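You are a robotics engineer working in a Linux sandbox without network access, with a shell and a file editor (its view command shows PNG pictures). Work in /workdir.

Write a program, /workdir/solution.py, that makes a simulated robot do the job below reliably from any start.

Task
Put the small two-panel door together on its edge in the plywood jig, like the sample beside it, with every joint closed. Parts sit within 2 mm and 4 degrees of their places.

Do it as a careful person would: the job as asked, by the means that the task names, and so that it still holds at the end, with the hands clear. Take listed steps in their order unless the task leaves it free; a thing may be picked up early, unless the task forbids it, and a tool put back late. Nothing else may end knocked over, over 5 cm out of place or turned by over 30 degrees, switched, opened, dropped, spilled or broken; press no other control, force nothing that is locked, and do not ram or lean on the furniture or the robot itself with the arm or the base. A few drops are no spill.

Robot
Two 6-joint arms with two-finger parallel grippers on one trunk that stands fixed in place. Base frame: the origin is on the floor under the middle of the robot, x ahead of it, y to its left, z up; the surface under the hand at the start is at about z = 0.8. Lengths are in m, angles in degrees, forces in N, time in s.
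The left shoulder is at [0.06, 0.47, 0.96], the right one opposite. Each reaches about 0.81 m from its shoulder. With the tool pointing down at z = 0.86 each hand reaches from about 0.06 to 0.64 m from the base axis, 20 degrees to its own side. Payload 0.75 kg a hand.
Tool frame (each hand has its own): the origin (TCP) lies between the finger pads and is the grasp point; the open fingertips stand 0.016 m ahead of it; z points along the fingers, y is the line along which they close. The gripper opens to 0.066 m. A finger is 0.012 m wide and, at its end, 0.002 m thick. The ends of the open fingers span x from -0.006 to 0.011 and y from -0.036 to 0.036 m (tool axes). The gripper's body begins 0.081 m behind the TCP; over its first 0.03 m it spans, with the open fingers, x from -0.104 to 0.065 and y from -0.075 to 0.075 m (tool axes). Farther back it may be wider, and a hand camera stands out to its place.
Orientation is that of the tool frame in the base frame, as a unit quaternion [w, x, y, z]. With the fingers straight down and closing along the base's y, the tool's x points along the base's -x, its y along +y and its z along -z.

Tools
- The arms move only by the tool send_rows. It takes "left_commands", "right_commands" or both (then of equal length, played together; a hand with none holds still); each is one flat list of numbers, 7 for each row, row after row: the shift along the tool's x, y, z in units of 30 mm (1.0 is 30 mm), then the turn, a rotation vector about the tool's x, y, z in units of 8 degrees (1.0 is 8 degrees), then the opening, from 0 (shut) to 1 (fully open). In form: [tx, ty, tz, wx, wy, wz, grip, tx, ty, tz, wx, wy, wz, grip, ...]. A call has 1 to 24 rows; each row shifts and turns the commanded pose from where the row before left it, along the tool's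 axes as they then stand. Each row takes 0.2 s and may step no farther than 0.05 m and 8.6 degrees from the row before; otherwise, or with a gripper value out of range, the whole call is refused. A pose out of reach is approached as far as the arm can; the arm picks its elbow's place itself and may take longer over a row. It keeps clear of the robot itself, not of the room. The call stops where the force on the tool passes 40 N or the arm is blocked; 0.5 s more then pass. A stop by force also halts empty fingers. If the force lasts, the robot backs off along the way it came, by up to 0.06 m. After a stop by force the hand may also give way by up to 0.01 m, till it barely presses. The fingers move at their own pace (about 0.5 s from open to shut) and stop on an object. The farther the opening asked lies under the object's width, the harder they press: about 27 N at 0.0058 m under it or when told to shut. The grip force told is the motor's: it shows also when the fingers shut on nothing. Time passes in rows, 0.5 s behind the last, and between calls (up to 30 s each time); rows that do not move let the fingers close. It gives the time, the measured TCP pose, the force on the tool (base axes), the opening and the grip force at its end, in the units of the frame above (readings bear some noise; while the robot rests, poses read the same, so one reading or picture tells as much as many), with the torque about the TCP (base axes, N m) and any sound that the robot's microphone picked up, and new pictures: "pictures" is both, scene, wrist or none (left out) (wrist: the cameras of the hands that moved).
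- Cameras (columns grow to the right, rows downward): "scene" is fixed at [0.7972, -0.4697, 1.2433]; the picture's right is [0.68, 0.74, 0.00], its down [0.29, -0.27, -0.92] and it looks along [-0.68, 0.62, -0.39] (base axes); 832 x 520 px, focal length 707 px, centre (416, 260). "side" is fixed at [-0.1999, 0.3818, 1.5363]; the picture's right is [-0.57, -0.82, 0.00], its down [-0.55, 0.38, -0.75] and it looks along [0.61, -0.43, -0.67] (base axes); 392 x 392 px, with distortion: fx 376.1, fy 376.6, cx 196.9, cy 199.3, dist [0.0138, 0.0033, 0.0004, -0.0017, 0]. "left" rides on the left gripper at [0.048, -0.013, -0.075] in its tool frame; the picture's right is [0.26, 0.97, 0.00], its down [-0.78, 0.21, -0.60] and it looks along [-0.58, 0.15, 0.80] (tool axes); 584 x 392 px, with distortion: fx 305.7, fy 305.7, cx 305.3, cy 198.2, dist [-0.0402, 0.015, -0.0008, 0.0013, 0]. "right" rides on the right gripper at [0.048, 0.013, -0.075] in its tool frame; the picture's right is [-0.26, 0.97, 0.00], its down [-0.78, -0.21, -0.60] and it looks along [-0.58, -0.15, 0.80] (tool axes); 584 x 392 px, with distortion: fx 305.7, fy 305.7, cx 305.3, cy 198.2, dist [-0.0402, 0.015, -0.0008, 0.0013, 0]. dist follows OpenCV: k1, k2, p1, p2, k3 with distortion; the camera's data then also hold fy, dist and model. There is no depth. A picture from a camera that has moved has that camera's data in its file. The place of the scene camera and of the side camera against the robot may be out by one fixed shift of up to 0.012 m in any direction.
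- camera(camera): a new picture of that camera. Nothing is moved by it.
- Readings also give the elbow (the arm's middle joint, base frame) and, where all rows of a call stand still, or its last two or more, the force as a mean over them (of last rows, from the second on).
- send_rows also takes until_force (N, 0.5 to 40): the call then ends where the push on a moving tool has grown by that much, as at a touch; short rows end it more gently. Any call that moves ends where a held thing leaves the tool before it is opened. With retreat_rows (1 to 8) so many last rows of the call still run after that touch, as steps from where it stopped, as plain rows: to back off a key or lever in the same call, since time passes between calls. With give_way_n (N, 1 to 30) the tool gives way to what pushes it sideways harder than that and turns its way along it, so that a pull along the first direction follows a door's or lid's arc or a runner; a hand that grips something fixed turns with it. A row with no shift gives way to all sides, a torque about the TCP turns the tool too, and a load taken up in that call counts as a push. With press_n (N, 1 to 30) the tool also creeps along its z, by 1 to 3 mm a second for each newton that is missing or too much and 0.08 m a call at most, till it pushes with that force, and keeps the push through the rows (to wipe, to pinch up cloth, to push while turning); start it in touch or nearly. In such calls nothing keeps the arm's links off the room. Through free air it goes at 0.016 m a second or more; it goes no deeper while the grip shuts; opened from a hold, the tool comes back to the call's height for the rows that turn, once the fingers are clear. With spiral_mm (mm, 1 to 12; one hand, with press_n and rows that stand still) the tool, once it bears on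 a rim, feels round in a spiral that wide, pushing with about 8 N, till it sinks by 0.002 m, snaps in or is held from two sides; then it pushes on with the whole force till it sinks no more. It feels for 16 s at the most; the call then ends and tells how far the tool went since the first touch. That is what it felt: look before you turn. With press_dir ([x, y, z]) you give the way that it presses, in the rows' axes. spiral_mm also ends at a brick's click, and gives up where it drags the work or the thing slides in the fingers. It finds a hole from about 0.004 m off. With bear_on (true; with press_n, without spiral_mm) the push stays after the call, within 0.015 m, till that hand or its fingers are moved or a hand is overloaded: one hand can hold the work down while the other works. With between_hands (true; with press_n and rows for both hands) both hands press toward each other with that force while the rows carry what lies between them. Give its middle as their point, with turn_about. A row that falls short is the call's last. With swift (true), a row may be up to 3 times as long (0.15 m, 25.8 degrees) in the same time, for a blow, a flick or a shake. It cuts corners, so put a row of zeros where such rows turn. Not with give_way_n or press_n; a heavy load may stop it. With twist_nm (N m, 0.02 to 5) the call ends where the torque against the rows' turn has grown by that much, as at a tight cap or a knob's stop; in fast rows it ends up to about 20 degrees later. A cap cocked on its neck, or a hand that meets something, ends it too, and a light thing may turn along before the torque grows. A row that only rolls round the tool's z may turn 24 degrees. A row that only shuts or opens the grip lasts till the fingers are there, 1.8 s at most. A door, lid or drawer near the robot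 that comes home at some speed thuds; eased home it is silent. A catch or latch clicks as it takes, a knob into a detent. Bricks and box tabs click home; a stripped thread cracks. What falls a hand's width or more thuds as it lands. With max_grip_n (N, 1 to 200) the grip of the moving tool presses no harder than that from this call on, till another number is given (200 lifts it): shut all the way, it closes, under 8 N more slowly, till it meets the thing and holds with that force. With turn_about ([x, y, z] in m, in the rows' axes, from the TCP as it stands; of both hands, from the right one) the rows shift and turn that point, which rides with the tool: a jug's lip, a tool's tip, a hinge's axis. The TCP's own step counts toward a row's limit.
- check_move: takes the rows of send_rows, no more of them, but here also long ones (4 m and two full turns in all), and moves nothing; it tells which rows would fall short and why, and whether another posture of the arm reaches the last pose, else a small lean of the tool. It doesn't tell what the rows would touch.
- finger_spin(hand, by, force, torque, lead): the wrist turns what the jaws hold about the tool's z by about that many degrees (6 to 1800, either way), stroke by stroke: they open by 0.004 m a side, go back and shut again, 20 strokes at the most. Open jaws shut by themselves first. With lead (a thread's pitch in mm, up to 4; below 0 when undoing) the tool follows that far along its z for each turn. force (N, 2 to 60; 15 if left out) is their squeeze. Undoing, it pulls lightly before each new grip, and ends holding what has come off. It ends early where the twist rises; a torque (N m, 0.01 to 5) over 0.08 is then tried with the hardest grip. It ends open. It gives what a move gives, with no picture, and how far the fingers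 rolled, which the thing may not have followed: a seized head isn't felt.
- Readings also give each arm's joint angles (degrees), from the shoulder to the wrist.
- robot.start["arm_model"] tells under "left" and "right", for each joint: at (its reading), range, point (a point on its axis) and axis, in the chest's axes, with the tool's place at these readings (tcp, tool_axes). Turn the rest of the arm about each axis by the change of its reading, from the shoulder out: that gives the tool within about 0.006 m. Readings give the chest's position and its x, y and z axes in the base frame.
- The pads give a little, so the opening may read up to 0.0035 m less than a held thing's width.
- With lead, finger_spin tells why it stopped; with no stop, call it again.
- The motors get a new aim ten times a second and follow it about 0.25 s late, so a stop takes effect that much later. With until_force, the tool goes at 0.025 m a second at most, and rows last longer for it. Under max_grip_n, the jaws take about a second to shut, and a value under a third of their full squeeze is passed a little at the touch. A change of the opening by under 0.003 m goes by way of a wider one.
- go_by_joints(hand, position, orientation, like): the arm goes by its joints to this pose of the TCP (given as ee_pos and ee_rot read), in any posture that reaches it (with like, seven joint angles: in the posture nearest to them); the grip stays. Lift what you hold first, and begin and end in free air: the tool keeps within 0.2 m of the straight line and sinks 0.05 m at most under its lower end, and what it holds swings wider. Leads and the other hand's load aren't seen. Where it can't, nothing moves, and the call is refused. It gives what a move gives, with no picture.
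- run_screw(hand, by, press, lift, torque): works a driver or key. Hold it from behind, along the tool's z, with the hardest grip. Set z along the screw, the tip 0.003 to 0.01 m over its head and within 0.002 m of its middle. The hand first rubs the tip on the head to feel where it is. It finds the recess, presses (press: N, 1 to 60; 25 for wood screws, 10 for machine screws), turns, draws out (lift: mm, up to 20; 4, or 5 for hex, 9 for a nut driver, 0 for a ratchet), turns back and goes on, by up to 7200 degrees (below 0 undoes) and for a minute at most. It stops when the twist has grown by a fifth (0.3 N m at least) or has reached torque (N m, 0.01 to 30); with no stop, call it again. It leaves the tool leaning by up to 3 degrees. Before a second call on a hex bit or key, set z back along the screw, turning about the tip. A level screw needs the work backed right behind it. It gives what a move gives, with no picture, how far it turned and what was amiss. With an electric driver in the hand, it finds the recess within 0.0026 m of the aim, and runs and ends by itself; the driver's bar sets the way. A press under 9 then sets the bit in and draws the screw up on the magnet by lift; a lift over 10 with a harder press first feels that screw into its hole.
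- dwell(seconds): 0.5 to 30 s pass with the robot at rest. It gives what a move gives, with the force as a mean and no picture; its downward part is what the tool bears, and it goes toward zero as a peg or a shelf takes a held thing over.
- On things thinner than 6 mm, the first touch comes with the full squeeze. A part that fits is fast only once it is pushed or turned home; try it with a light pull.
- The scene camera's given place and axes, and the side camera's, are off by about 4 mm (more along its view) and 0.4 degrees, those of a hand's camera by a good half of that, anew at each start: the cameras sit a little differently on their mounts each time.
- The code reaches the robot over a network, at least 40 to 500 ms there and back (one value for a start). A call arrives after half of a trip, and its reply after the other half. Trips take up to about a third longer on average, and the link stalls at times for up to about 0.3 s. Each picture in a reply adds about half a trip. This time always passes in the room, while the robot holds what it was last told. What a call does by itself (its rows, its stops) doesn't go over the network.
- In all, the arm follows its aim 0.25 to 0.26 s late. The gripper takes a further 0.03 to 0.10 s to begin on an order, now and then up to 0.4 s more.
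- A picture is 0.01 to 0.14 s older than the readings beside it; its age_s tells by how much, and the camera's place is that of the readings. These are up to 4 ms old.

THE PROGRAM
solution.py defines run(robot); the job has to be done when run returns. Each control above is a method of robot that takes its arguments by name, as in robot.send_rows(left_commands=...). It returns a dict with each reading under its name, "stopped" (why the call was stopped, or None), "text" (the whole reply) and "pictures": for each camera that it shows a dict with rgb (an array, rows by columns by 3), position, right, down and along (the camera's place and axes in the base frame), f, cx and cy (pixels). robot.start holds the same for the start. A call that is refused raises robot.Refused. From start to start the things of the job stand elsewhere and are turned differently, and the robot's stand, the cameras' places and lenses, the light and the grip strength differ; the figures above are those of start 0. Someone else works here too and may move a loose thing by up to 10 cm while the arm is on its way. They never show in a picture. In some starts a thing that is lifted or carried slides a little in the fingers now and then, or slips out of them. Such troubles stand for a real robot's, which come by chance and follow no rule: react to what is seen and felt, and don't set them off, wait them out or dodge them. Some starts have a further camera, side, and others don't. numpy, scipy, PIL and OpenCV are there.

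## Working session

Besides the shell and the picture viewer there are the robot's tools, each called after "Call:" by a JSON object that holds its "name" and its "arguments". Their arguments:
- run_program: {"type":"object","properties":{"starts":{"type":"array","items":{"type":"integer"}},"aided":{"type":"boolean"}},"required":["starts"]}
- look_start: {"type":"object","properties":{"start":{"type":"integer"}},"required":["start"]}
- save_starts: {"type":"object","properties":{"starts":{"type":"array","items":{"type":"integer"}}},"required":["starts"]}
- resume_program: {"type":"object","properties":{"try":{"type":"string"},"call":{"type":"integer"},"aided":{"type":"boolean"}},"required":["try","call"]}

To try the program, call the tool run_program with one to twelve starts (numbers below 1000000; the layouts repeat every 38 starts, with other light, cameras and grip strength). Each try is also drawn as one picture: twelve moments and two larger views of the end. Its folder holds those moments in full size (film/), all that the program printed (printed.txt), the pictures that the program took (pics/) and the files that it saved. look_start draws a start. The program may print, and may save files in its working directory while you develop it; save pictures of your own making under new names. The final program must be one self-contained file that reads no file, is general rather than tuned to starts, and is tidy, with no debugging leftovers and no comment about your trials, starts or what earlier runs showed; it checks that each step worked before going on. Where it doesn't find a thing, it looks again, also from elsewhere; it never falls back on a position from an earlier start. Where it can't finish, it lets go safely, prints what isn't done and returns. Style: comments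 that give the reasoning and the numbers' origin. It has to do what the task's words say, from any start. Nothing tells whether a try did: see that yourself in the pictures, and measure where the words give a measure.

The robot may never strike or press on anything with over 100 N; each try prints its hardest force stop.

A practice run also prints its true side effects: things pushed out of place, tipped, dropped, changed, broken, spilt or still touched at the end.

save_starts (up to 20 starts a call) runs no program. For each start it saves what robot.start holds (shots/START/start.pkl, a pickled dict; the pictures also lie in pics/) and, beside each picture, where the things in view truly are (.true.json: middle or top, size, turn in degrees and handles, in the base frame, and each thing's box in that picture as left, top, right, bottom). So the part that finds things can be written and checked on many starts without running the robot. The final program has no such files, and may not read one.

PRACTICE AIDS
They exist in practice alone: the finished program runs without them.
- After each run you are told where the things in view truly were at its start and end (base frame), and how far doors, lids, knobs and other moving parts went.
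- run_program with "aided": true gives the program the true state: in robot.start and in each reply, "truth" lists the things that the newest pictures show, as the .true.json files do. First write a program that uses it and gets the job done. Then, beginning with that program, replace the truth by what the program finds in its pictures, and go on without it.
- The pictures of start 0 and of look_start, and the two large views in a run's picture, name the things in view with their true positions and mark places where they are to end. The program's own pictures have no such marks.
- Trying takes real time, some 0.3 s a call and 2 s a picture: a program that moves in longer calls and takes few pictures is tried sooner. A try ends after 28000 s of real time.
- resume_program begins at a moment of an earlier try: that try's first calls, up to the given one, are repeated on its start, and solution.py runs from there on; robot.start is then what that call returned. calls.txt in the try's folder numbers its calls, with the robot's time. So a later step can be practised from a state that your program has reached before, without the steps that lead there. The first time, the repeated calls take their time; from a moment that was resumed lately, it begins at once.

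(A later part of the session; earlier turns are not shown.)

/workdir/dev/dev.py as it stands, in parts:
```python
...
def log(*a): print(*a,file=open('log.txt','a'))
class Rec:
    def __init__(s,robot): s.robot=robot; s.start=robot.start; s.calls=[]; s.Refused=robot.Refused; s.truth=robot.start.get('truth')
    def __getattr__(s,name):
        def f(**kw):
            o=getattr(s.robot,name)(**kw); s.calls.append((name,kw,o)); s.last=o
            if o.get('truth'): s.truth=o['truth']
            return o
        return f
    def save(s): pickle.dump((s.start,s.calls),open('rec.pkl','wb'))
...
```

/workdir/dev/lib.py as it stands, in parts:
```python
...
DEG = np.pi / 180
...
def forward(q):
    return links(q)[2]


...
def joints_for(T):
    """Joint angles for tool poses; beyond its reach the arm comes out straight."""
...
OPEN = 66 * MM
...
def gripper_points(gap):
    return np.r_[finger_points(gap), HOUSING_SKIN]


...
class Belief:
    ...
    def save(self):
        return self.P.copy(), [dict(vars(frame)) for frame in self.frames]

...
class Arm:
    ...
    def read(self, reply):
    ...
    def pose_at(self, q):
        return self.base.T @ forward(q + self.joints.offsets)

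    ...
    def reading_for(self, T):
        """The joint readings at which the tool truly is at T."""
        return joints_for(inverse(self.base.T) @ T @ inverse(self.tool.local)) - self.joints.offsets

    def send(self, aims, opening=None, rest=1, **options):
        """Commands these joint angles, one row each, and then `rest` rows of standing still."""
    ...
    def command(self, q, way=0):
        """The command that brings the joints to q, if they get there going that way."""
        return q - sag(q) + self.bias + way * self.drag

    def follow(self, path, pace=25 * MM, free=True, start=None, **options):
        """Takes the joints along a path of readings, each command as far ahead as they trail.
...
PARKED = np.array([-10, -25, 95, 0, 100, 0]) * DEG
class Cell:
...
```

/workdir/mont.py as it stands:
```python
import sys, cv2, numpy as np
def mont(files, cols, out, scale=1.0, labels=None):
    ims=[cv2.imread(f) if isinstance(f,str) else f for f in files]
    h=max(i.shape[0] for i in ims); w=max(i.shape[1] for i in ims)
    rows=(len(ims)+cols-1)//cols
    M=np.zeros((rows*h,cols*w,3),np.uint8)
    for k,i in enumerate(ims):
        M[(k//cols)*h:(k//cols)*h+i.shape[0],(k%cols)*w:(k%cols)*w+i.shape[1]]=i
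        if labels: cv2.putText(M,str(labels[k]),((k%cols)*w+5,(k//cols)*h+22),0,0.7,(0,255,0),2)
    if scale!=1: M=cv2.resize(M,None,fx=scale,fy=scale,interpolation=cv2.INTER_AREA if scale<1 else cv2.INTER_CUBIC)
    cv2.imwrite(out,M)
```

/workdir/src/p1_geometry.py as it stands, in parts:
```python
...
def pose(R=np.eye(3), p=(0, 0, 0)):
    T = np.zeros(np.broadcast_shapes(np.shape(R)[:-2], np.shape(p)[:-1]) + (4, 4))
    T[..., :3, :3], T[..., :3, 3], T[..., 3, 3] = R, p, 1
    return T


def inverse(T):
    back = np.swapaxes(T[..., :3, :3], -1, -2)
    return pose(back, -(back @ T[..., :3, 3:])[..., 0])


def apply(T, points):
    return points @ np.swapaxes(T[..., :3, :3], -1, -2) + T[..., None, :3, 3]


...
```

View /workdir/start0/pics/000_scene.png

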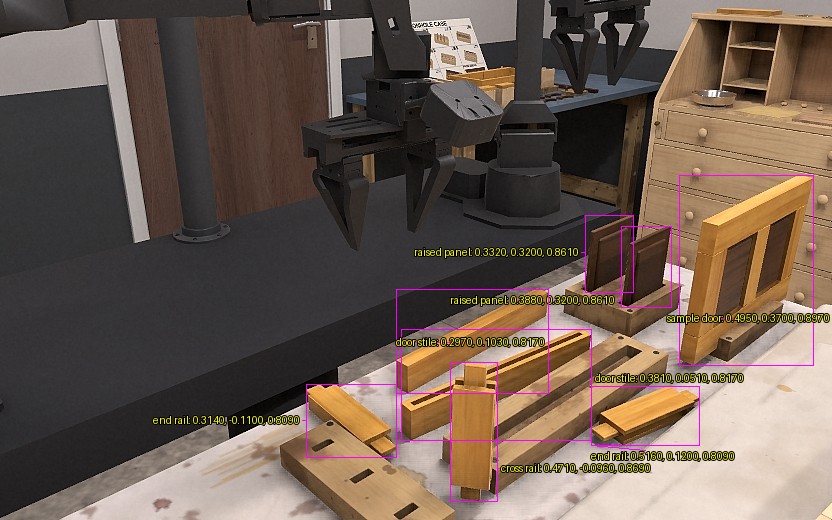

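Call:
{"name": "run_program", "arguments": {"starts": [12], "aided": true}}

```text
start 12: the program ran to its end; ended at 682 s after 233 calls; force stops 0; side effects: door mid is still touched; picture: runs/011_start12/film.png
truly, at the start (base frame, m): door stile middle [0.342, 0.007, 0.817], turned -97.0 degrees; end rail middle [0.42, -0.396, 0.809], turned -14.0 degrees; end rail middle [0.376, -0.382, 0.809], turned 156.0 degrees; cross rail middle [0.297, -0.375, 0.809], turned -180.0 degrees; raised panel middle [0.282, 0.22, 0.861], turned -90.0 degrees; raised panel middle [0.338, 0.22, 0.861], turned -90.0 degrees; door stile middle [0.279, 0.008, 0.817], turned -94.0 degrees; sample door middle [0.445, 0.27, 0.897], turned -90.0 degrees
truly, at the end (base frame, m): door stile middle [0.4, -0.03, 0.829], turned -90.0 degrees; end rail middle [0.42, -0.396, 0.809], turned -14.0 degrees; end rail middle [0.376, -0.382, 0.809], turned 156.0 degrees; cross rail middle [0.299, -0.023, 0.864], turned 78.0 degrees; raised panel middle [0.282, 0.22, 0.861], turned -90.0 degrees; raised panel middle [0.338, 0.22, 0.861], turned -90.0 degrees; door stile middle [0.279, 0.008, 0.817], turned -94.0 degrees; sample door middle [0.445, 0.27, 0.897], turned -90.0 degrees; paper-wrapped board middle [0.702, 0.062, 0.815], turned -90.0 degrees; small pigeonhole drawer middle [0.74, -0.151, 0.857], turned -1.0 degrees; small pigeonhole drawer middle [0.75, 0.09, 0.857], turned -178.0 degrees; small framed panel middle [0.78, -0.025, 0.892], turned -94.0 degrees
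```

```bash
cd /workdir && cat runs/011_start12/log.txt | cut -c1-220; ls runs/011_start12
```

```text
scene (np.float64(0.9780537385613348), 612)
left (np.float64(0.9165876795221566), 450)
right (np.float64(0.9910308893281536), 378)
left 95 [ -80.74   44.35   60.19   46.38   81.4  -166.03] err [-0.08 -0.42  1.16 -0.34 -0.65 -0.33] bias [-0.01  0.24 -0.19  0.13  0.11  0.09]
left 79 [-54.18  50.07  29.68   4.43  95.96 164.43] err [-0.01 -0.65  2.09  0.27 -1.04 -0.07] bias [-0.01  0.63 -0.79 -0.03  0.71  0.13]
left 86 [-81.62   1.   124.91  80.24  42.44 122.2 ] err [-0.31  0.7  -0.72 -0.57  0.72  0.57] bias [ 0.21  0.2  -0.37  0.3   0.25 -0.17]
left 94 [-80.13  53.26  33.92  44.5  112.59  34.32] err [ 0.25 -0.29  0.37 -0.19 -0.08 -0.31] bias [ 0.07  0.31 -0.52  0.35  0.23 -0.08]
right 168 [ 74.25 -15.26 143.74 -82.95  21.99 163.32] err [-0.07  0.16  0.3   1.03 -0.2  -0.78] bias [-0.23 -0.13  0.01 -0.6   0.01  0.39]
right 173 [  98.43   -3.    145.39  -94.72   51.27 -158.78] err [ 0.19  0.11  0.09 -0.06 -0.01  0.37] bias [-0.35 -0.21 -0.06 -0.54  0.01  0.12]
right 179 [  25.26   37.07   56.09   26.4    88.77 -158.66] err [-0.35 -0.27  0.04 -0.97  0.2  -0.14] bias [-0.13 -0.09 -0.04  0.02 -0.16  0.14]
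right 183 [ 26.53  -1.84 135.7   90.6   26.45 126.7 ] err [ 0.07  0.14 -0.05 -0.56 -0.63  0.48] bias [-0.15 -0.2  -0.02  0.09  0.16 -0.04]
cost 0.9599506430542257
pick door stile right tilt 15 az 81 xup -0.26 pinch [[ 0.  0. 11.]] w 0.018000000000000002
 track (np.float64(0.9862008189956002), 254) ([0.3417, 0.0065, 0.8182], np.float64(-97.6), np.float64(0.2)) ([0.342, 0.007, 0.817], -97.0, 0, [0.8, 0.835])
  settle [-1.15  1.38  0.33  0.07 -0.01 -0.02]
  settle [-0.59  0.98  1.44 -0.18  0.1  -0.07]
  settle [-0.61 -1.28 -1.55 -0.31  0.26 -0.02]
  settle [ 0.17 -0.13  0.26  0.38 -0.21 -0.01]
 gap 0.0175 20.6 [ 0.9  2.8 -0.6]
 held (np.float64(0.8896380922557187), 296) [-1.07  0.07  0.74  0.21 -0.32 -0.02] ([0.3415, 0.0077, 0.8547], np.float64(-97.8), np.float64(0.5)) ([0.342, 0.007, 0.855], -98.0, 0, [0.836, 0.873]) 0.0175
place door stile tilt 15 az 91 xup -0.25
 observer 8 [ 0.18  0.09 -0.21]
 hover (np.float64(0.9304903475387847), 543) [ 0.17 -0.14 -0.3   0.23  0.07 -0.07] ([0.3972, -0.0296, 0.8484], np.float64(-89.7), np.float64(0.4)) ([0.397, -0.03, 0.849], -90.0, 0, [0.831, 0.867])
   sd [0.23 0.14 0.14 0.06 0.38 0.07]
  settle [ 1.17  0.54 -1.04  0.07 -0.25  0.06]
  settle [-0.29  0.08 -0.48  0.07  0.11 -0.21]
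 hover (np.float64(0.9358983425415537), 556) [ 0.16 -0.07 -0.36 -0.19  0.09  0.04] ([0.4003, -0.03, 0.8504], np.float64(-89.7), np.float64(0.3)) ([0.4, -0.03, 0.851], -90.0, 0, [0.833, 0.868])
   sd [0.11 0.13 0.12 0.05 0.14 0.06]
   peck [0. 0. 0.] hover [-0.94  0.43  2.62] [-0.08  0.19  0.05] end [ 0.16  0.47 -2.24]
   peck [1. 0. 0.] hover [2.1  0.69 1.74] [ 0.15 -0.23  0.13] end [2.21 1.46 0.4 ]
   peck [-1.  0.  0.] hover [-2.17  0.1   1.84] [ 0.14  0.12 -0.01] end [-0.37  0.79 -1.48]
   peck [0. 1. 0.] hover [0.64 1.08 5.87] [ 0.23 -0.11 -0.1 ] end [1.98 3.12 0.39]
   peck [ 0. -1.  0.] hover [-0.2   0.05  2.97] [ 0.14 -0.04 -0.03] end [1.33 1.28 0.29]
   peck [2. 0. 0.] hover [1.94 1.49 3.61] [0.24 0.03 0.08] end [4.32 3.81 0.32]
   peck [-2.  0.  0.] hover [-1.15 -0.01  1.66] [ 0.05 -0.12 -0.05] end [-0.56  0.84 -0.8 ]
   peck [0. 2. 0.] hover [0.56 3.16 4.9 ] [ 0.39 -0.29  0.03] end [ 0.24  4.6  -3.36]
   peck [ 0. -2.  0.] hover [-0.67 -2.68  1.87] [-0.1  0.2  0. ] end [ 0.1   0.98 -2.22]
   peck [0. 0. 0.] hover [-0.52  0.63  3.99] [ 0.14 -0.04 -0.02] end [2.49 3.8  0.31]
   peck [0. 0. 0.] hover [1.25 0.77 2.46] [ 0.21 -0.26 -0.22] end [1.47 1.85 0.19]
   push 9.6 [-0.86 -0.3  13.09] [ 0.29  0.13 -0.2 ] [-0.4 -1.3  0.8]
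   wiggle [3] 9.6 [-0.44 -0.16 10.67] [-0.11  0.2  -0.02] [-3.8 -5.9 -0.8]
   push -3.0 [ 0.15 -0.18  2.31] [ 0.12 -0.22 -0.13] [0.  1.5 0.9]
   wiggle [3] -3.0 [-0.48 -0.51 -0.3 ] [ 0.04 -0.16  0.03] [-2.1 -2.7 -0.1]
 down (np.float64(0.887550514029158), 463) [ 0.04 -0.1  -0.29 -0.04  0.08  0.01] ([0.4003, -0.0302, 0.8315], np.float64(-89.9), np.float64(0.2)) ([0.4, -0.03, 0.832], -90.0, 0, [0.814, 0.85])
 released (np.float64(0.9439766978675901), 457) ([0.4, -0.0304, 0.8295], np.float64(-89.9), np.float64(0.4)) [-0.01 -0.43 -0.04 -0.02 -0.39  0.06] ([0.4, -0.03, 0.829], -90.0, 0, [0.812, 0.847])
cost 1.2213098593246046
pick cross rail right tilt 30 az -90 xup 0.50 pinch [[ 0.  3. 20.]] w 0.034
 track (np.float64(0.8965247579441394), 143) ([0.2967, -0.3755, 0.81], np.float64(-179.7), np.float64(90.3)) ([0.297, -0.375, 0.809], -180.0, 90, [0.8, 0.818])
  settle [ 1.46  0.59  0.31 -0.19 -0.24  0.46]
  settle [-1.17 -0.13 -0.67 -0.09  0.05 -0.04]
  settle [ 0.15  0.66 -1.21  0.11 -0.08 -0.1 ]
  settle [-0.59 -0.01  0.98 -0.04  0.05 -0.29]
 gap 0.0333 20.6 [ 0.4 -0.7 -0.3]
 held (np.float64(0.8883700363180325), 197) [ 0.01 -0.45  0.4  -1.78 -0.2  -1.01] ([0.2968, -0.3757, 0.8549], np.float64(-179.8), np.float64(90.0)) ([0.297, -0.375, 0.854], 180.0, 90, [0.845, 0.864]) 0.0333
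place cross rail tilt 60 az -2 xup -0.87
 observer 2 [ 0.1  -0.22 -0.13]
 hover (np.float64(0.8996434564604998), 235) [-0.5  -0.2   0.76  0.94 -0.11  0.88] ([0.4008, -0.0313, 0.9194], np.float64(88.8), np.float64(0.5)) ([0.401, -0.031, 0.919], 89.0, 1, [0.85, 0.989])
   sd [0.22 0.27 0.16 0.13 0.14 0.35]
  settle [-0.21 -0.24  4.46  0.34 -0.02  0.1 ]
  settle [ 0.11  0.51  2.08  0.18 -0.28  0.13]
 hover (np.float64(0.8923391407304434), 238) [-0.57 -0.26  0.84  0.88 -0.14  0.84] ([0.3998, -0.0313, 0.9189], np.float64(90.0), np.float64(0.3)) ([0.4, -0.031, 0.919], 90.0, 0, [0.85, 0.988])
   sd [0.18 0.24 0.15 0.11 0.11 0.25]
   peck [0. 0. 0.] hover [ 0.58 -0.84  3.29] [ 0.23 -0.04 -0.1 ] end [ 1.19  0.34 -3.09]
   peck [0.5 0.  0. ] hover [-0.03  1.6   1.49] [0.27 0.23 0.31] end [ 0.66  1.38 -1.14]
   peck [-0.5  0.   0. ] hover [ 0.22 -0.19  4.21] [ 0.28 -0.17 -0.2 ] end [ 0.5   0.93 -3.72]
   peck [1. 0. 0.] hover [ 0.87 -0.07  2.98] [ 0.08  0.09 -0.05] end [ 1.42  0.95 -0.45]
   peck [-1.  0.  0.] hover [-0.17  1.08  2.93] [ 0.17 -0.17 -0.  ] end [ 0.09  0.74 -2.59]
   peck [1.5 0.  0. ] hover [1.36 0.16 4.5 ] [ 0.33 -0.01 -0.04] end [ 1.67 -0.36 -4.47]
   peck [-1.5  0.   0. ] hover [-1.56 -0.41  3.08] [-0.09  0.1  -0.01] end [-0.64 -0.95 -2.39]
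   peck [2. 0. 0.] hover [2.56 1.89 6.19] [ 0.28 -0.06  0.08] end [5.22 2.31 0.1 ]
   peck [-2.  0.  0.] hover [-1.73  0.19  5.9 ] [ 0.12 -0.15 -0.15] end [-0.24  1.73 -4.85]
   peck [0. 0. 0.] hover [-1.37  0.67  1.11] [-0.09 -0.   -0.02] end [-0.28  0.83 -1.61]
   peck [0.5 0.  0. ] hover [0.61 0.33 4.62] [ 0.01 -0.16  0.05] end [ 0.27  1.44 -2.42]
   peck [-0.5  0.   0. ] hover [-1.39 -0.2   1.65] [0.02 0.35 0.05] end [-0.84  0.97  0.15]
   peck [1. 0. 0.] hover [1.45 0.1  5.4 ] [ 0.18 -0.06  0.01] end [4.14 1.09 0.23]
   peck [-1.  0.  0.] hover [0.42 0.18 3.27] [ 0.37 -0.33 -0.15] end [ 0.37  0.71 -3.25]
   peck [1.5 0.  0. ] hover [1.12 1.59 4.91] [ 0.17 -0.16  0.01] end [ 0.94  1.21 -4.02]
   peck [-1.5  0.   0. ] hover [-1.95 -0.62  1.79] [-0.09  0.09 -0.02] end [-0.63  0.73  1.29]
   peck [0. 0. 0.] hover [0.45 1.83 5.33] [ 0.43 -0.17  0.02] end [ 0.52  1.11 -3.67]
   peck [0. 0. 0.] hover [-0.31 -0.53  2.32] [-0.19 -0.16 -0.07] end [ 0.16  1.59 -3.52]
   off 2 15.0 [ 0.06  2.35 18.46] [ 0.42 -0.03  0.26] [-1.  -0.6  2.5]
   wiggle [3] 15.0 [-0.46  2.57 18.26] [ 0.58 -0.09 -0.04] [-2.7 -4.   1.2]
   wiggle [6] 15.0 [-0.08  0.79 15.43] [-0.14  0.08  0.07] [-1.2 -4.3 -0.7]
   wiggle [9] 15.0 [-0.37  0.17 16.43] [-0.04  0.07  0.13] [-3.1 -6.6  0.8]
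   off -2 15.0 [ 1.44  0.87 18.8 ] [ 0.56 -0.2   0.2 ] [0.1 0.3 0.9]
   wiggle [3] 15.0 [ 1.95  0.42 18.33] [ 0.47 -0.45 -0.12] [-1.9 -4.2  0.1]
   wiggle [6] 15.0 [ 1.49  1.2  19.08] [ 0.15 -0.18  0.24] [-1.8 -5.2  0.9]
   wiggle [9] 15.0 [-1.2  -0.86 16.35] [-0.26  0.08  0.26] [-2.5 -4.1  0.1]
   off 3 15.0 [ 0.82  1.18 18.9 ] [ 0.47 -0.3   0.15] [-1.8 -3.7  4. ]
   wiggle [3] 15.0 [ 1.05  1.37 18.94] [ 0.25 -0.36  0.55] [-2.9 -3.2  4.5]
   wiggle [6] 15.0 [ 1.01 -0.29 15.11] [ 0.04  0.07 -0.23] [-1.7 -6.   0.6]
   wiggle [9] 15.0 [ 0.18 -0.65 12.43] [0.03 0.21 0.01] [-2.  -5.   0.4]
   off -3 15.0 [-0.    0.54 18.1 ] [ 0.3  -0.19  0.18] [-0.8  0.5  3.5]
   wiggle [3] 15.0 [ 0.68  0.67 18.18] [ 0.2  -0.18  0.13] [-0.9 -2.9  2.2]
   wiggle [6] 15.0 [ 1.54 -0.5  16.38] [-0.31 -0.17  0.1 ] [-2.7 -6.4  0.8]
   wiggle [9] 15.0 [-0.2  -1.42 15.15] [-0.42  0.08  0.3 ] [-2.7 -5.3  0.8]
place cross rail tilt 60 az -1 xup -0.87
 hover (np.float64(0.5100732781484507), 229) [-0.01 -0.01  0.01  0.   -0.01  0.  ] ([0.3995, -0.0306, 0.9258], np.float64(90.1), np.float64(0.6)) ([0.403, -0.03, 0.926], 90.0, 12, [0.857, 0.996])
   sd [3.15 3.15 2.02 2.   2.01 2.02]
  settle [-0.23  0.2  -1.47  0.09  0.16  0.  ]
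  settle [ 0.15 -1.05 -0.12 -0.27 -0.24 -0.32]
 hover (np.float64(0.5108118521232182), 227) [-0.01 -0.01  0.01  0.   -0.01 -0.  ] ([0.3997, -0.0291, 0.9212], np.float64(90.4), np.float64(0.3)) ([0.403, -0.029, 0.922], 90.0, 11, [0.852, 0.991])
   sd [3.15 3.15 2.02 2.   2.01 2.02]
   push 15.0 [ 0.2   1.58 17.06] [0.31 0.05 0.2 ] [-0.2  0.6  2.2]
   wiggle [3, 6] 15.0 [ 0.88 -0.33 13.14] [-0.35  0.21  0.21] [-1.9 -5.3  0.1]
   push 6.0 [ 1.89 -0.48  6.67] [ 0.06 -0.24 -0.12] [-0.3  0.2  1.7]
   wiggle [3, 6] 6.0 [-0.17 -0.41  6.13] [ 0.    0.02 -0.02] [-1.5 -6.   0.1]
   push -4.0 [ 1.57  0.81 -0.09] [ 0.29 -0.54  0.11] [-1.6 -2.7  5.5]
   push -12.0 [ 3.    1.94 -0.03] [ 0.26 -1.21  0.35] [-0.2  0.3  9.8]
 down (np.float64(0.9364908882006031), 225) [ -2.28   0.06   2.73   0.5  -10.81   0.32] ([0.4051, -0.0286, 0.8977], np.float64(90.0), np.float64(12.5)) ([0.405, -0.028, 0.897], 90.0, 13, [0.828, 0.967])
 released (np.float64(0.23742528789475983), 215) ([0.4, -0.0304, 0.897], np.float64(90.1), np.float64(0.4)) [0. 0. 0. 0. 0. 0.] ([0.299, -0.023, 0.864], 78.0, 157, [0.797, 0.931])
calls.txt
d01_held.jpg
d02_hover.jpg
d03_down.jpg
d04_released.jpg
d05_held.jpg
d06_hover.jpg
d07_hover.jpg
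d08_down.jpg
d09_released.jpg
film
film.png
log.txt
pics
printed.txt
rec.pkl
solution.py
```

View /workdir/runs/011_start12/film.png

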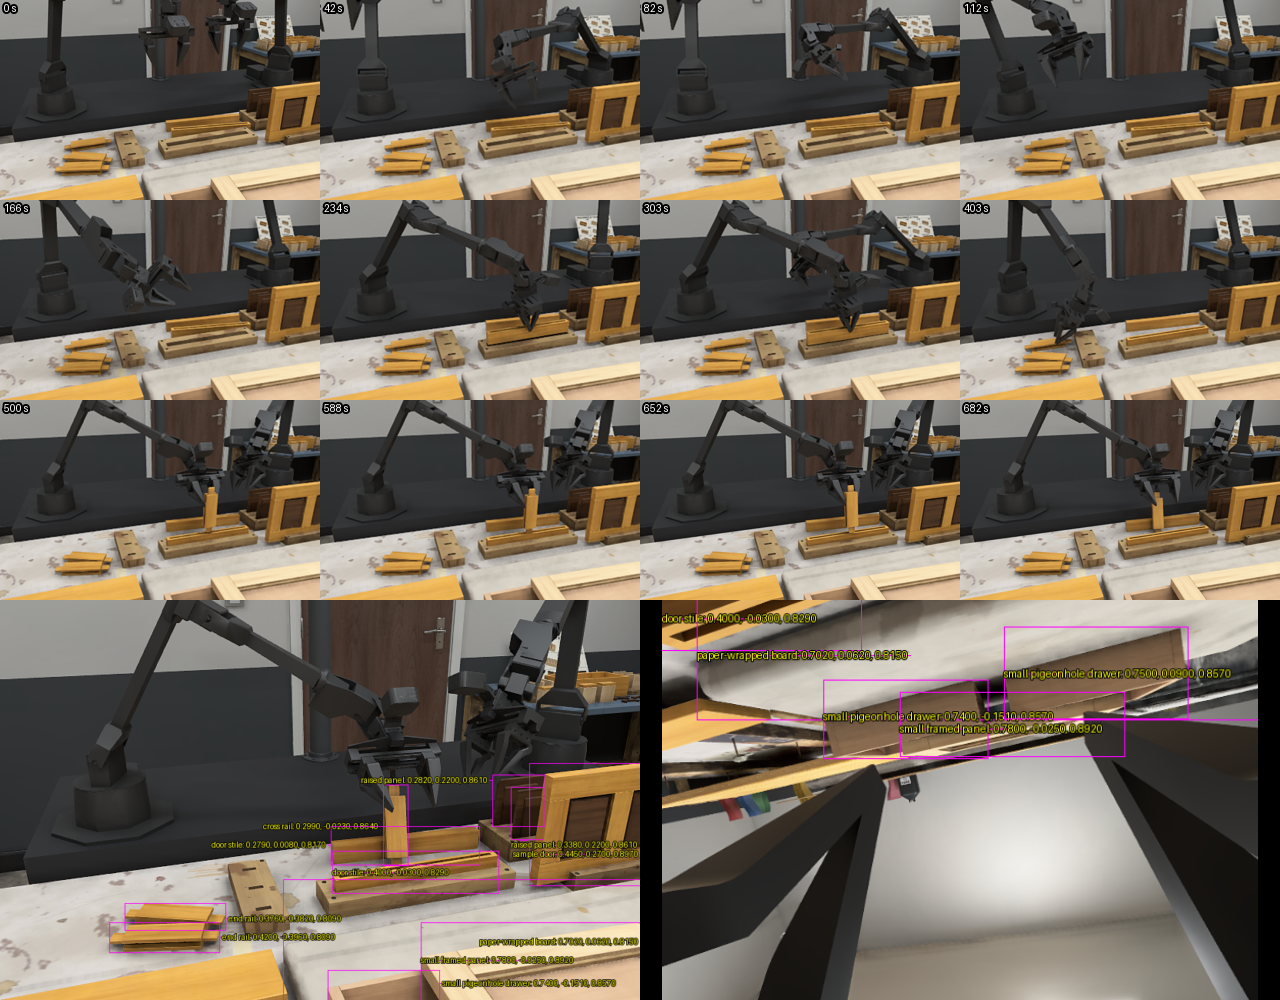

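```bash
cd /workdir && cat > solution.py <<'E'
import sys; sys.path.insert(0,'/workdir/dev')
from exp import *
def run(robot):
    robot=Rec(robot)
    try:
        c=Cell(robot); a=c.arms[1]; rng=np.random.default_rng(1)
        down=rot(np.pi*EY)
        for T in (pose(rot(-60*DEG*EY)@down,[0.4,-0.08,1.05]),pose(rot(20*DEG*EX)@rot(90*DEG*EZ)@down,[0.42,-0.08,1.08])):
            q=a.reading_for(T); a.follow([q]); a.follow([q+2*DEG]); a.follow([q]); log('posture',q/DEG,a.bias/DEG)
            s=np.array([1,-1,1,1,1,1.])
            for d,n,hold,relax in((0.5,1,3,1),(1.0,1,3,1),(1.0,4,3,1),(1.0,4,6,1),(2.0,4,4,1)):
                E=[]
                for rep in range(7):
                    t=q+rng.uniform(-.25,.25,6)*DEG
                    away=a.command(t+s*d*DEG,s); aims=[away]*3+[a.command(t+s*d*DEG*(1-(k+1)/n),-s) for k in range(n)]
                    aims+=aims[-1:]*hold+[a.command(t)]
                    a.send(aims,rest=0); E.append((a.q-t)/DEG)
                E=np.array(E); log(' d',d,'n',n,'hold',hold,'mean',E.mean(0),'sd',E[1:].std(0).round(3)*10)
            # shoulder alone
            for rep in range(3):
                q0=a.q; m=np.eye(6)[1]; base=a.aim
                for k in (0.4,0.6,0.8,1.0,1.4,0,-0.6,-1.0,-1.4,0):
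                    a.send([base+m*k*DEG],rest=2); log('   shoulder',k,(a.q-q0)/DEG)
                break
    finally: robot.save()
E
```

```text
(no output)
```

Call:
{"name": "run_program", "arguments": {"starts": [12], "aided": true}}

```text
start 12: the program ran to its end; ended at 281 s after 99 calls; force stops 0; side effects: none; picture: runs/012_start12/film.png
truly, at the start (base frame, m): door stile middle [0.342, 0.007, 0.817], turned -97.0 degrees; end rail middle [0.42, -0.396, 0.809], turned -14.0 degrees; end rail middle [0.376, -0.382, 0.809], turned 156.0 degrees; cross rail middle [0.297, -0.375, 0.809], turned -180.0 degrees; raised panel middle [0.282, 0.22, 0.861], turned -90.0 degrees; raised panel middle [0.338, 0.22, 0.861], turned -90.0 degrees; door stile middle [0.279, 0.008, 0.817], turned -94.0 degrees; sample door middle [0.445, 0.27, 0.897], turned -90.0 degrees
truly, at the end (base frame, m): door stile middle [0.342, 0.007, 0.817], turned -97.0 degrees; end rail middle [0.42, -0.396, 0.809], turned -14.0 degrees; end rail middle [0.376, -0.382, 0.809], turned 156.0 degrees; cross rail middle [0.297, -0.375, 0.809], turned -180.0 degrees; raised panel middle [0.282, 0.22, 0.861], turned -90.0 degrees; raised panel middle [0.338, 0.22, 0.861], turned -90.0 degrees; door stile middle [0.279, 0.008, 0.817], turned -94.0 degrees; sample door middle [0.445, 0.27, 0.897], turned -90.0 degrees; small pigeonhole drawer middle [0.74, -0.151, 0.857], turned -1.0 degrees; small framed panel middle [0.78, -0.025, 0.892], turned -94.0 degrees; paper-wrapped board middle [0.702, 0.062, 0.815], turned -90.0 degrees; small pigeonhole drawer middle [0.75, 0.09, 0.857], turned -178.0 degrees
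```

```bash
cd /workdir && cat runs/012_start12/log.txt | cut -c1-220
```

```text
posture [ 66.84  15.19  91.06 -64.21  62.17  93.47] [-0.02 -0.39  0.22 -0.51 -0.13  0.15]
 d 0.5 n 1 hold 3 mean [ 0.01 -0.19  0.11  0.04  0.02 -0.05] sd [0.99 0.65 1.15 0.53 0.76 1.74]
 d 1.0 n 1 hold 3 mean [ 0.05 -0.2  -0.06  0.05  0.18 -0.13] sd [1.43 2.96 3.66 1.2  2.3  0.85]
 d 1.0 n 4 hold 3 mean [ 0.01 -0.24  0.14  0.05 -0.02 -0.07] sd [0.61 1.26 1.64 0.95 1.6  1.5 ]
 d 1.0 n 4 hold 6 mean [-0.04 -0.2  -0.03  0.17 -0.08 -0.22] sd [0.63 1.45 1.99 1.77 1.77 0.81]
 d 2.0 n 4 hold 4 mean [-0.06 -0.31  0.17  0.05 -0.23 -0.12] sd [1.14 1.99 2.53 0.64 1.37 1.19]
   shoulder 0.4 [-0.01 -0.01 -0.02  0.01 -0.04  0.12]
   shoulder 0.6 [ 0.    0.1  -0.13  0.02  0.07  0.07]
   shoulder 0.8 [ 0.    0.39 -0.14  0.01  0.08  0.08]
   shoulder 1.0 [-0.02  0.53 -0.14 -0.06  0.05  0.06]
   shoulder 1.4 [-0.03  0.94 -0.13 -0.18 -0.01  0.23]
   shoulder 0 [-0.01  0.96 -0.18 -0.17  0.03  0.21]
   shoulder -0.6 [ 0.01  0.46 -0.13 -0.14  0.01  0.11]
   shoulder -1.0 [-0.01  0.01 -0.26 -0.    0.06 -0.04]
   shoulder -1.4 [ 0.02 -0.13 -0.25 -0.    0.11  0.02]
   shoulder 0 [ 0.01 -0.21 -0.14 -0.14 -0.01  0.16]
posture [ 41.77  27.33  49.41  14.78  89.64 -46.55] [-0.07 -0.53  0.61  0.19 -0.41 -0.24]
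 d 0.5 n 1 hold 3 mean [ 0.01 -0.33  0.58 -0.11 -0.47 -0.12] sd [0.99 2.92 6.59 1.34 4.21 0.72]
 d 1.0 n 1 hold 3 mean [-0.12 -0.26  0.16 -0.05 -0.11 -0.3 ] sd [0.62 2.43 5.26 0.51 4.35 1.17]
 d 1.0 n 4 hold 3 mean [ 0.02 -0.35  0.21 -0.09 -0.05 -0.11] sd [0.79 1.56 2.54 0.44 1.73 1.68]
 d 1.0 n 4 hold 6 mean [ 0.03 -0.65  0.55 -0.18 -0.22 -0.24] sd [0.38 1.9  2.75 0.84 1.75 1.13]
 d 2.0 n 4 hold 4 mean [ 0.14 -0.61  0.58 -0.26 -0.25 -0.04] sd [0.88 1.99 3.07 0.85 2.46 1.35]
   shoulder 0.4 [ 0.02 -0.02  0.44 -0.03 -0.19  0.02]
   shoulder 0.6 [-0.03  0.09  0.28  0.09 -0.01  0.01]
   shoulder 0.8 [-0.03  0.08  0.34  0.09 -0.06  0.  ]
   shoulder 1.0 [ 0.1   0.15  0.24 -0.3   0.04  0.19]
   shoulder 1.4 [ 0.02  0.4   0.46 -0.18 -0.06  0.05]
   shoulder 0 [ 0.05  0.44  0.38 -0.19 -0.02  0.09]
   shoulder -0.6 [0.06 0.38 0.07 0.04 0.1  0.27]
   shoulder -1.0 [ 0.03 -0.11  0.1   0.08  0.1   0.22]
   shoulder -1.4 [ 0.12 -0.38 -0.09 -0.04  0.18  0.36]
   shoulder 0 [ 0.16 -0.28 -0.28 -0.16  0.14  0.4 ]
```

```bash
cd /workdir && cat > dev/t6.py <<'E'
from dev import *
st,calls=pickle.load(open('/workdir/runs/012_start12/rec.pkl','rb'))
sh=pose(p=np.add(st["chest position"], st["arm_model"]['right']["point"][1]))
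for n,kw,o in calls[-14:]:
    T=pose(Rotation.from_quat(np.roll(o['right_ee_rot'],-1)).as_matrix(),o['right_ee_pos'])
    ja=np.array(o['right_joint angles']); q=joints_for(inverse(sh)@T)/DEG
    print(o['right_ee_pos'],o['right_ee_rot'],ja,q, o['right_elbow'])
print(calls[-1][2]['text'])
print(st['pictures']['right'].keys(), st['pictures']['right']['position'], st['pictures']['right']['right'])
E
cd dev && python t6.py
```

```text
[0.4164, -0.0801, 1.0837] [-0.124, 0.698, -0.695, -0.12] [ 42.2  26.6   0.   49.9  14.4  89.7 -46.5] [ 42.16  26.67  49.75  14.4   89.75 -46.4 ] [0.1991, -0.3441, 1.2019]
[0.4177, -0.0815, 1.0836] [-0.125, 0.697, -0.696, -0.119] [ 42.   26.6   0.   49.9  14.3  89.5 -46.5] [ 41.98  26.53  50.    14.31  89.55 -46.46] [0.1991, -0.3449, 1.202]
[0.419, -0.0829, 1.0799] [-0.123, 0.698, -0.696, -0.118] [ 41.8  26.5   0.   50.7  14.2  89.2 -46.8] [ 41.8   26.54  50.65  14.24  89.19 -46.86] [0.2002, -0.345, 1.2022]
[0.4185, -0.0834, 1.0815] [-0.124, 0.697, -0.695, -0.122] [ 41.6  26.4   0.   50.8  14.7  89.2 -47. ] [ 41.61  26.32  50.8   14.76  89.19 -46.99] [0.199, -0.3461, 1.2019]
[0.4182, -0.0836, 1.0792] [-0.122, 0.697, -0.696, -0.122] [ 41.6  26.4   0.   51.2  14.7  89.1 -47. ] [ 41.62  26.3   51.24  14.73  89.01 -46.97] [0.199, -0.3461, 1.2019]
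[0.4182, -0.0836, 1.0791] [-0.121, 0.697, -0.696, -0.123] [ 41.6  26.4   0.   51.2  14.7  89.1 -47. ] [ 41.58  26.41  51.07  14.85  89.18 -46.97] [0.199, -0.3461, 1.2019]
[0.4182, -0.0836, 1.0789] [-0.121, 0.697, -0.696, -0.123] [ 41.6  26.4   0.   51.2  14.7  89.1 -47. ] [ 41.58  26.4   51.13  14.85  89.14 -46.98] [0.199, -0.3461, 1.2019]
[0.4183, -0.0837, 1.0784] [-0.12, 0.697, -0.697, -0.12] [ 41.7  26.4   0.   51.2  14.5  89.1 -46.9] [ 41.71  26.47  51.03  14.46  89.23 -46.8 ] [0.2003, -0.346, 1.202]
[0.4188, -0.0837, 1.075] [0.117, -0.697, 0.697, 0.121] [ 41.7  26.8   0.   51.2  14.5  89.2 -46.9] [ 41.63  26.72  51.26  14.58  89.14 -46.94] [0.201, -0.3451, 1.2009]
[0.4187, -0.0834, 1.0751] [0.117, -0.697, 0.697, 0.121] [ 41.7  26.8   0.   51.2  14.6  89.1 -46.9] [ 41.66  26.76  51.17  14.57  89.18 -46.9 ] [0.201, -0.3451, 1.2009]
[0.4182, -0.0827, 1.0776] [0.119, -0.696, 0.697, 0.123] [ 41.7  26.8   0.   50.7  14.7  89.4 -46.7] [ 41.67  26.7   50.86  14.8   89.3  -46.72] [0.201, -0.3451, 1.2009]
[0.4175, -0.0835, 1.0819] [0.123, -0.696, 0.696, 0.123] [ 41.7  26.3   0.   50.7  14.7  89.4 -46.7] [ 41.64  26.21  50.89  14.84  89.29 -46.76] [0.1991, -0.346, 1.202]
[0.4169, -0.0836, 1.0853] [-0.126, 0.696, -0.696, -0.122] [ 41.7  26.    0.   50.7  14.7  89.4 -46.7] [ 41.72  25.94  50.71  14.72  89.37 -46.63] [0.1982, -0.347, 1.2039]
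[0.4174, -0.0831, 1.0855] [-0.127, 0.696, -0.696, -0.121] [ 41.7  26.    0.   50.6  14.6  89.3 -46.7] [ 41.77  26.04  50.51  14.6   89.34 -46.58] [0.198, -0.347, 1.203]
t: 280.5
left_ee_pos: [0.2755, 0.0878, 1.068]
left_ee_rot: [-0.003, 0.002, 1.0, 0.005]
left_ft_force: [-0.1, 1.0, 0.8]
left_mean force: [0.11, -0.32, -0.01]
left_ft_torque: [0.02, 0.03, 0.0]
left_finger_gap: 0.0659
left_grasp_force: 0.1
left_joint angles: [60.6, 16.7, 0.0, 66.0, 0.0, 98.0, 60.4]
left_elbow: [0.13, 0.345, 1.23]
right_ee_pos: [0.4174, -0.0831, 1.0855]
right_ee_rot: [-0.127, 0.696, -0.696, -0.121]
right_ft_force: [-6.7, -6.2, -4.5]
right_mean force: [-5.84, -5.65, -3.87]
right_ft_torque: [0.06, -0.07, -0.01]
right_finger_gap: 0.0659
right_grasp_force: 0.1
right_joint angles: [41.7, 26.0, 0.0, 50.6, 14.6, 89.3, -46.7]
right_elbow: [0.198, -0.347, 1.203]
right joints allow a turn about the tool's z of: [220.0, -120.0]
chest position: [-0.0, 0.0001, 0.96]
chest axes: [[1.0, 0.0, 0.0], [0.0, 1.0, 0.0], [0.0, 0.0, 1.0]]
dict_keys(['position', 'right', 'down', 'along', 'f', 'cx', 'cy', 'fy', 'dist', 'model', 'age_s', 'rgb']) [ 0.28 -0.12  1.12] [ 0.25  0.97 -0.01]
```

```bash
cd /workdir && cat > solution.py <<'E'
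import sys; sys.path.insert(0,'/workdir/dev')
from exp import *
def run(robot):
    robot=Rec(robot); out=[]
    try:
        c=Cell(robot); rng=np.random.default_rng(1)
        for a in c.arms:
            T=forward(a.aim); a.aim=joints_for(pose(rot(np.pi*EY),T[:3,3]))
        for a in c.arms: a.follow([PARKED*[1 if a.side=='right' else -1,1,1,1,1,1]])
        for a in c.arms:
            sg=1 if a.side=='right' else -1; a.drag=0*DRAG
            for n in range(22):
                while True:
                    q=rng.uniform([0,-30,30,-90,25,-150],[70,45,130,90,115,150])*DEG*[sg,1,1,1,1,1]
                    Q=np.linspace(a.q,q,12); P=apply(a.pose_at(Q),gripper_points(OPEN))
                    if P[...,2].min()>1.0 and P[...,0].min()>0.12 and P[...,0].max()<0.6 and (P[...,1]*sg).max()<0.15: break
                a.bias=0*a.bias; a.follow([q],free=False,rest=2)
                for k in range(3):
                    s=rng.choice([-1,1],6) if k!=1 else -s
                    a0=a.aim; o=a.send([a0+s*2.5*DEG*t for t in(.17,.5,.83,1)],rest=2); out.append((a.side,a.aim,s,a.q,np.array(o[a.side+'_joint angles']),o[a.side+'_ee_pos'],o[a.side+'_ee_rot']))
            a.follow([PARKED*[sg,1,1,1,1,1]])
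    finally: pickle.dump((robot.start,out),open('cal.pkl','wb'))
E
```

```text
(no output)
```

Call:
{"name": "run_program", "arguments": {"starts": [12,5,30], "aided": true}}

```text
start 12: the simulator could not run this start; take another

start 5: the simulator could not run this start; take another

start 30: the simulator could not run this start; take another
```

```bash
cd /workdir; ls runs | tail -5; ls -la runs/013* 2>/dev/null | head -30; ps aux --sort=-%cpu | head -8; free -m
```

```text
011_start12
012_start12
013_start12
013_start30
013_start5
runs/013_start12:
total 20
drwxr-xr-x  4 agent agent 4096 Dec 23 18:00 .
drwxr-xr-x 18 agent agent 4096 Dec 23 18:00 ..
drwxr-xr-x  2 agent agent 4096 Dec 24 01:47 .link
drwxr-xr-x  2 agent agent 4096 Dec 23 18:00 pics
-rw-r--r--  1 agent agent    0 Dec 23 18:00 printed.txt
-rw-r--r--  1 agent agent 1280 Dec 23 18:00 solution.py

runs/013_start30:
total 20
drwxr-xr-x  4 agent agent 4096 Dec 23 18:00 .
drwxr-xr-x 18 agent agent 4096 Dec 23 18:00 ..
drwxr-xr-x  2 agent agent 4096 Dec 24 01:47 .link
drwxr-xr-x  2 agent agent 4096 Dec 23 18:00 pics
-rw-r--r--  1 agent agent    0 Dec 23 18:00 printed.txt
-rw-r--r--  1 agent agent 1280 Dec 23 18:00 solution.py

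runs/013_start5:
total 20
drwxr-xr-x  4 agent agent 4096 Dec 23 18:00 .
drwxr-xr-x 18 agent agent 4096 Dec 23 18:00 ..
drwxr-xr-x  2 agent agent 4096 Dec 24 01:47 .link
drwxr-xr-x  2 agent agent 4096 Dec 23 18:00 pics
-rw-r--r--  1 agent agent    0 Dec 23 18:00 printed.txt
-rw-r--r--  1 agent agent 1280 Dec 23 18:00 solution.py
USER       PID %CPU %MEM    VSZ   RSS TTY      STAT START   TIME COMMAND
root      1603  0.4  0.0      0     0 ?        I    Dec23   2:26 [kdamond.0]
root         1  0.2  0.3  64620 12756 ?        S<Ll Dec23   1:19 /process_api --firecracker-init --addr 0.0.0.0:2024 --max-ws-buffer-size 32768 --block-local-connections --log-vsock-port 5002 --control-vsock-port 5001 --listen-vsock-port 2024 --tcp-readiness-only --auth-required
root      2218  0.0  0.0      0     0 ?        I    Dec23   0:02 [kworker/0:0-cgroup_pidlist_destroy]
root      2363  0.0  0.0      0     0 ?        I    Dec23   0:01 [kworker/1:1-virtio_vsock]
root        15  0.0  0.0      0     0 ?        I    Dec23   0:01 [rcu_preempt]
root        41  0.0  0.0      0     0 ?        S    Dec23   0:01 [kcompactd0]
               total        used        free      shared  buff/cache   available
Mem:            3984         252        3793          13         124        3731
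Swap:              0           0           0
```

```bash
cd /workdir
python - <<'E'
s=open('dev/dev.py').read()
s=s.replace("""class Rec:
    def __init__(s,robot): s.robot=robot;""","""import os, threading
def watchdog(seconds):
    def stop(): log('WATCHDOG'); os._exit(3)
    t=threading.Timer(seconds,stop); t.daemon=True; t.start()
class Rec:
    def __init__(s,robot,limit=600): watchdog(limit); s.robot=robot;""")
open('dev/dev.py','w').write(s)
E
cd dev && timeout 60 python - <<'E'
from dev import *
for sg,y in((1,-.47),(-1,.47)):
    P=apply(pose(p=[.06,y,.96])@forward(PARKED*[sg,1,1,1,1,1]),gripper_points(OPEN)); print('parked pose: lowest z',P[:,2].min(),'least x',P[:,0].min())
E
```

```text
parked pose: lowest z 1.1455541489052585 least x 0.216661575424776
parked pose: lowest z 1.1455541489052585 least x 0.216661575424776
```

```bash
cd /workdir && python - <<'E'
s=open('solution.py').read()
s=s.replace("while True:","for _ in range(3000):").replace("Q=np.linspace(a.q,q,12);","Q=np.linspace(a.q,q,12)[3:];").replace("<0.15: break\n","<0.15: break\n                else: q=PARKED*[sg,1,1,1,1,1]\n").replace("Rec(robot)","Rec(robot,240)")
open('solution.py','w').write(s)
E
cat > dev/stub.py <<'E'
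"""Kinematic stand-in for smoke tests: python stub.py START"""
import sys,os; sys.path.insert(0,'/workdir'); from dev import *
class Stub:
    Refused=RuntimeError
    def __init__(s,n):
        s.start=pickle.load(open(f'/workdir/shots/{n}/start.pkl','rb')); s.o=dict(s.start); s.n=0
    def send_rows(s,pictures=None,**kw):
        s.n+=1; s.o=dict(s.o,stopped=None)
        for h,y in(('left',.47),('right',-.47)):
            T=pose(Rotation.from_quat(np.roll(s.o[h+'_ee_rot'],-1)).as_matrix(),s.o[h+'_ee_pos'])
            for r in np.reshape(kw.get(h+'_commands',[]),(-1,7)): T=T@pose(rot(r[3:6]*8*DEG),r[:3]*.03); s.o[h+'_finger_gap']=r[6]*OPEN
            s.o[h+'_ee_pos']=T[:3,3]; s.o[h+'_ee_rot']=np.roll(Rotation.from_matrix(T[:3,:3]).as_quat(),1)
        return s.o
if __name__=='__main__':
    os.makedirs('/tmp/stub',exist_ok=True); os.chdir('/tmp/stub'); import solution; r=Stub(sys.argv[1]); solution.run(r); print('calls',r.n)
E
cd dev && time timeout 100 python stub.py 12
```

```text
calls 238
real	0m1.349s
user	0m1.485s
sys	0m0.044s
```

Call:
{"name": "run_program", "arguments": {"starts": [12,5,30], "aided": true}}

```text
start 12: the program did not end by itself; ended at 287 s after 88 calls; force stops 0; side effects: none; picture: runs/014_start12/film.png
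truly, at the start (base frame, m): door stile middle [0.342, 0.007, 0.817], turned -97.0 degrees; end rail middle [0.42, -0.396, 0.809], turned -14.0 degrees; end rail middle [0.376, -0.382, 0.809], turned 156.0 degrees; cross rail middle [0.297, -0.375, 0.809], turned -180.0 degrees; raised panel middle [0.282, 0.22, 0.861], turned -90.0 degrees; raised panel middle [0.338, 0.22, 0.861], turned -90.0 degrees; door stile middle [0.279, 0.008, 0.817], turned -94.0 degrees; sample door middle [0.445, 0.27, 0.897], turned -90.0 degrees
truly, at the end (base frame, m): door stile middle [0.342, 0.007, 0.817], turned -97.0 degrees; end rail middle [0.42, -0.396, 0.809], turned -14.0 degrees; end rail middle [0.376, -0.382, 0.809], turned 156.0 degrees; cross rail middle [0.297, -0.375, 0.809], turned -180.0 degrees; raised panel middle [0.282, 0.22, 0.861], turned -90.0 degrees; raised panel middle [0.338, 0.22, 0.861], turned -90.0 degrees; door stile middle [0.279, 0.008, 0.817], turned -94.0 degrees; dyed maple slat middle [0.56, -0.545, 0.828], turned -89.0 degrees

start 5: the program did not end by itself; ended at 285 s after 97 calls; force stops 0; side effects: none; picture: runs/014_start5/film.png
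truly, at the start (base frame, m): door stile middle [0.317, 0.05, 0.818], turned -90.0 degrees; end rail middle [0.311, 0.059, 0.858], turned 91.0 degrees; end rail middle [0.322, -0.329, 0.809], turned 28.0 degrees; cross rail middle [0.414, -0.285, 0.809], turned 77.0 degrees; raised panel middle [0.282, 0.27, 0.861], turned -90.0 degrees; raised panel middle [0.338, 0.27, 0.861], turned -90.0 degrees; door stile middle [0.248, -0.056, 0.817], turned -93.0 degrees; sample door middle [0.445, 0.32, 0.897], turned -90.0 degrees; paper-wrapped board middle [0.702, 0.112, 0.815], turned -90.0 degrees; small pigeonhole drawer middle [0.74, -0.101, 0.857], turned -1.0 degrees
truly, at the end (base frame, m): door stile middle [0.317, 0.05, 0.818], turned -90.0 degrees; end rail middle [0.311, 0.059, 0.858], turned 91.0 degrees; end rail middle [0.322, -0.329, 0.809], turned 28.0 degrees; cross rail middle [0.414, -0.285, 0.809], turned 77.0 degrees; raised panel middle [0.282, 0.27, 0.861], turned -90.0 degrees; raised panel middle [0.338, 0.27, 0.861], turned -90.0 degrees; door stile middle [0.248, -0.056, 0.817], turned -93.0 degrees; sample door middle [0.445, 0.32, 0.897], turned -90.0 degrees; dyed maple slat middle [0.56, -0.495, 0.828], turned -89.0 degrees; new maple spindle middle [0.37, -0.805, 0.851], turned -90.0 degrees

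start 30: the program did not end by itself; ended at 294 s after 98 calls; force stops 0; side effects: none; picture: runs/014_start30/film.png
truly, at the start (base frame, m): door stile middle [0.316, 0.014, 0.817], turned -87.0 degrees; end rail middle [0.316, -0.286, 0.809], turned 69.0 degrees; end rail middle [0.382, -0.19, 0.836], turned -10.0 degrees; cross rail middle [0.255, -0.106, 0.809], turned -177.0 degrees; raised panel middle [0.282, 0.27, 0.861], turned -90.0 degrees; raised panel middle [0.338, 0.27, 0.861], turned -90.0 degrees; door stile middle [0.234, 0.06, 0.817], turned -94.0 degrees; sample door middle [0.445, 0.32, 0.897], turned -90.0 degrees; small pigeonhole drawer middle [0.74, -0.101, 0.857], turned -1.0 degrees
truly, at the end (base frame, m): door stile middle [0.316, 0.014, 0.817], turned -87.0 degrees; end rail middle [0.316, -0.286, 0.809], turned 69.0 degrees; end rail middle [0.382, -0.19, 0.836], turned -10.0 degrees; cross rail middle [0.255, -0.106, 0.809], turned -177.0 degrees; raised panel middle [0.282, 0.27, 0.861], turned -90.0 degrees; raised panel middle [0.338, 0.27, 0.861], turned -90.0 degrees; door stile middle [0.234, 0.06, 0.817], turned -94.0 degrees; sample door middle [0.445, 0.32, 0.897], turned -90.0 degrees; dyed maple slat middle [0.56, -0.495, 0.828], turned -89.0 degrees; new maple spindle middle [0.37, -0.805, 0.851], turned -90.0 degrees
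```

```bash
cd /workdir; ls runs | tail -3
```

```text
014_start12
014_start30
014_start5
```

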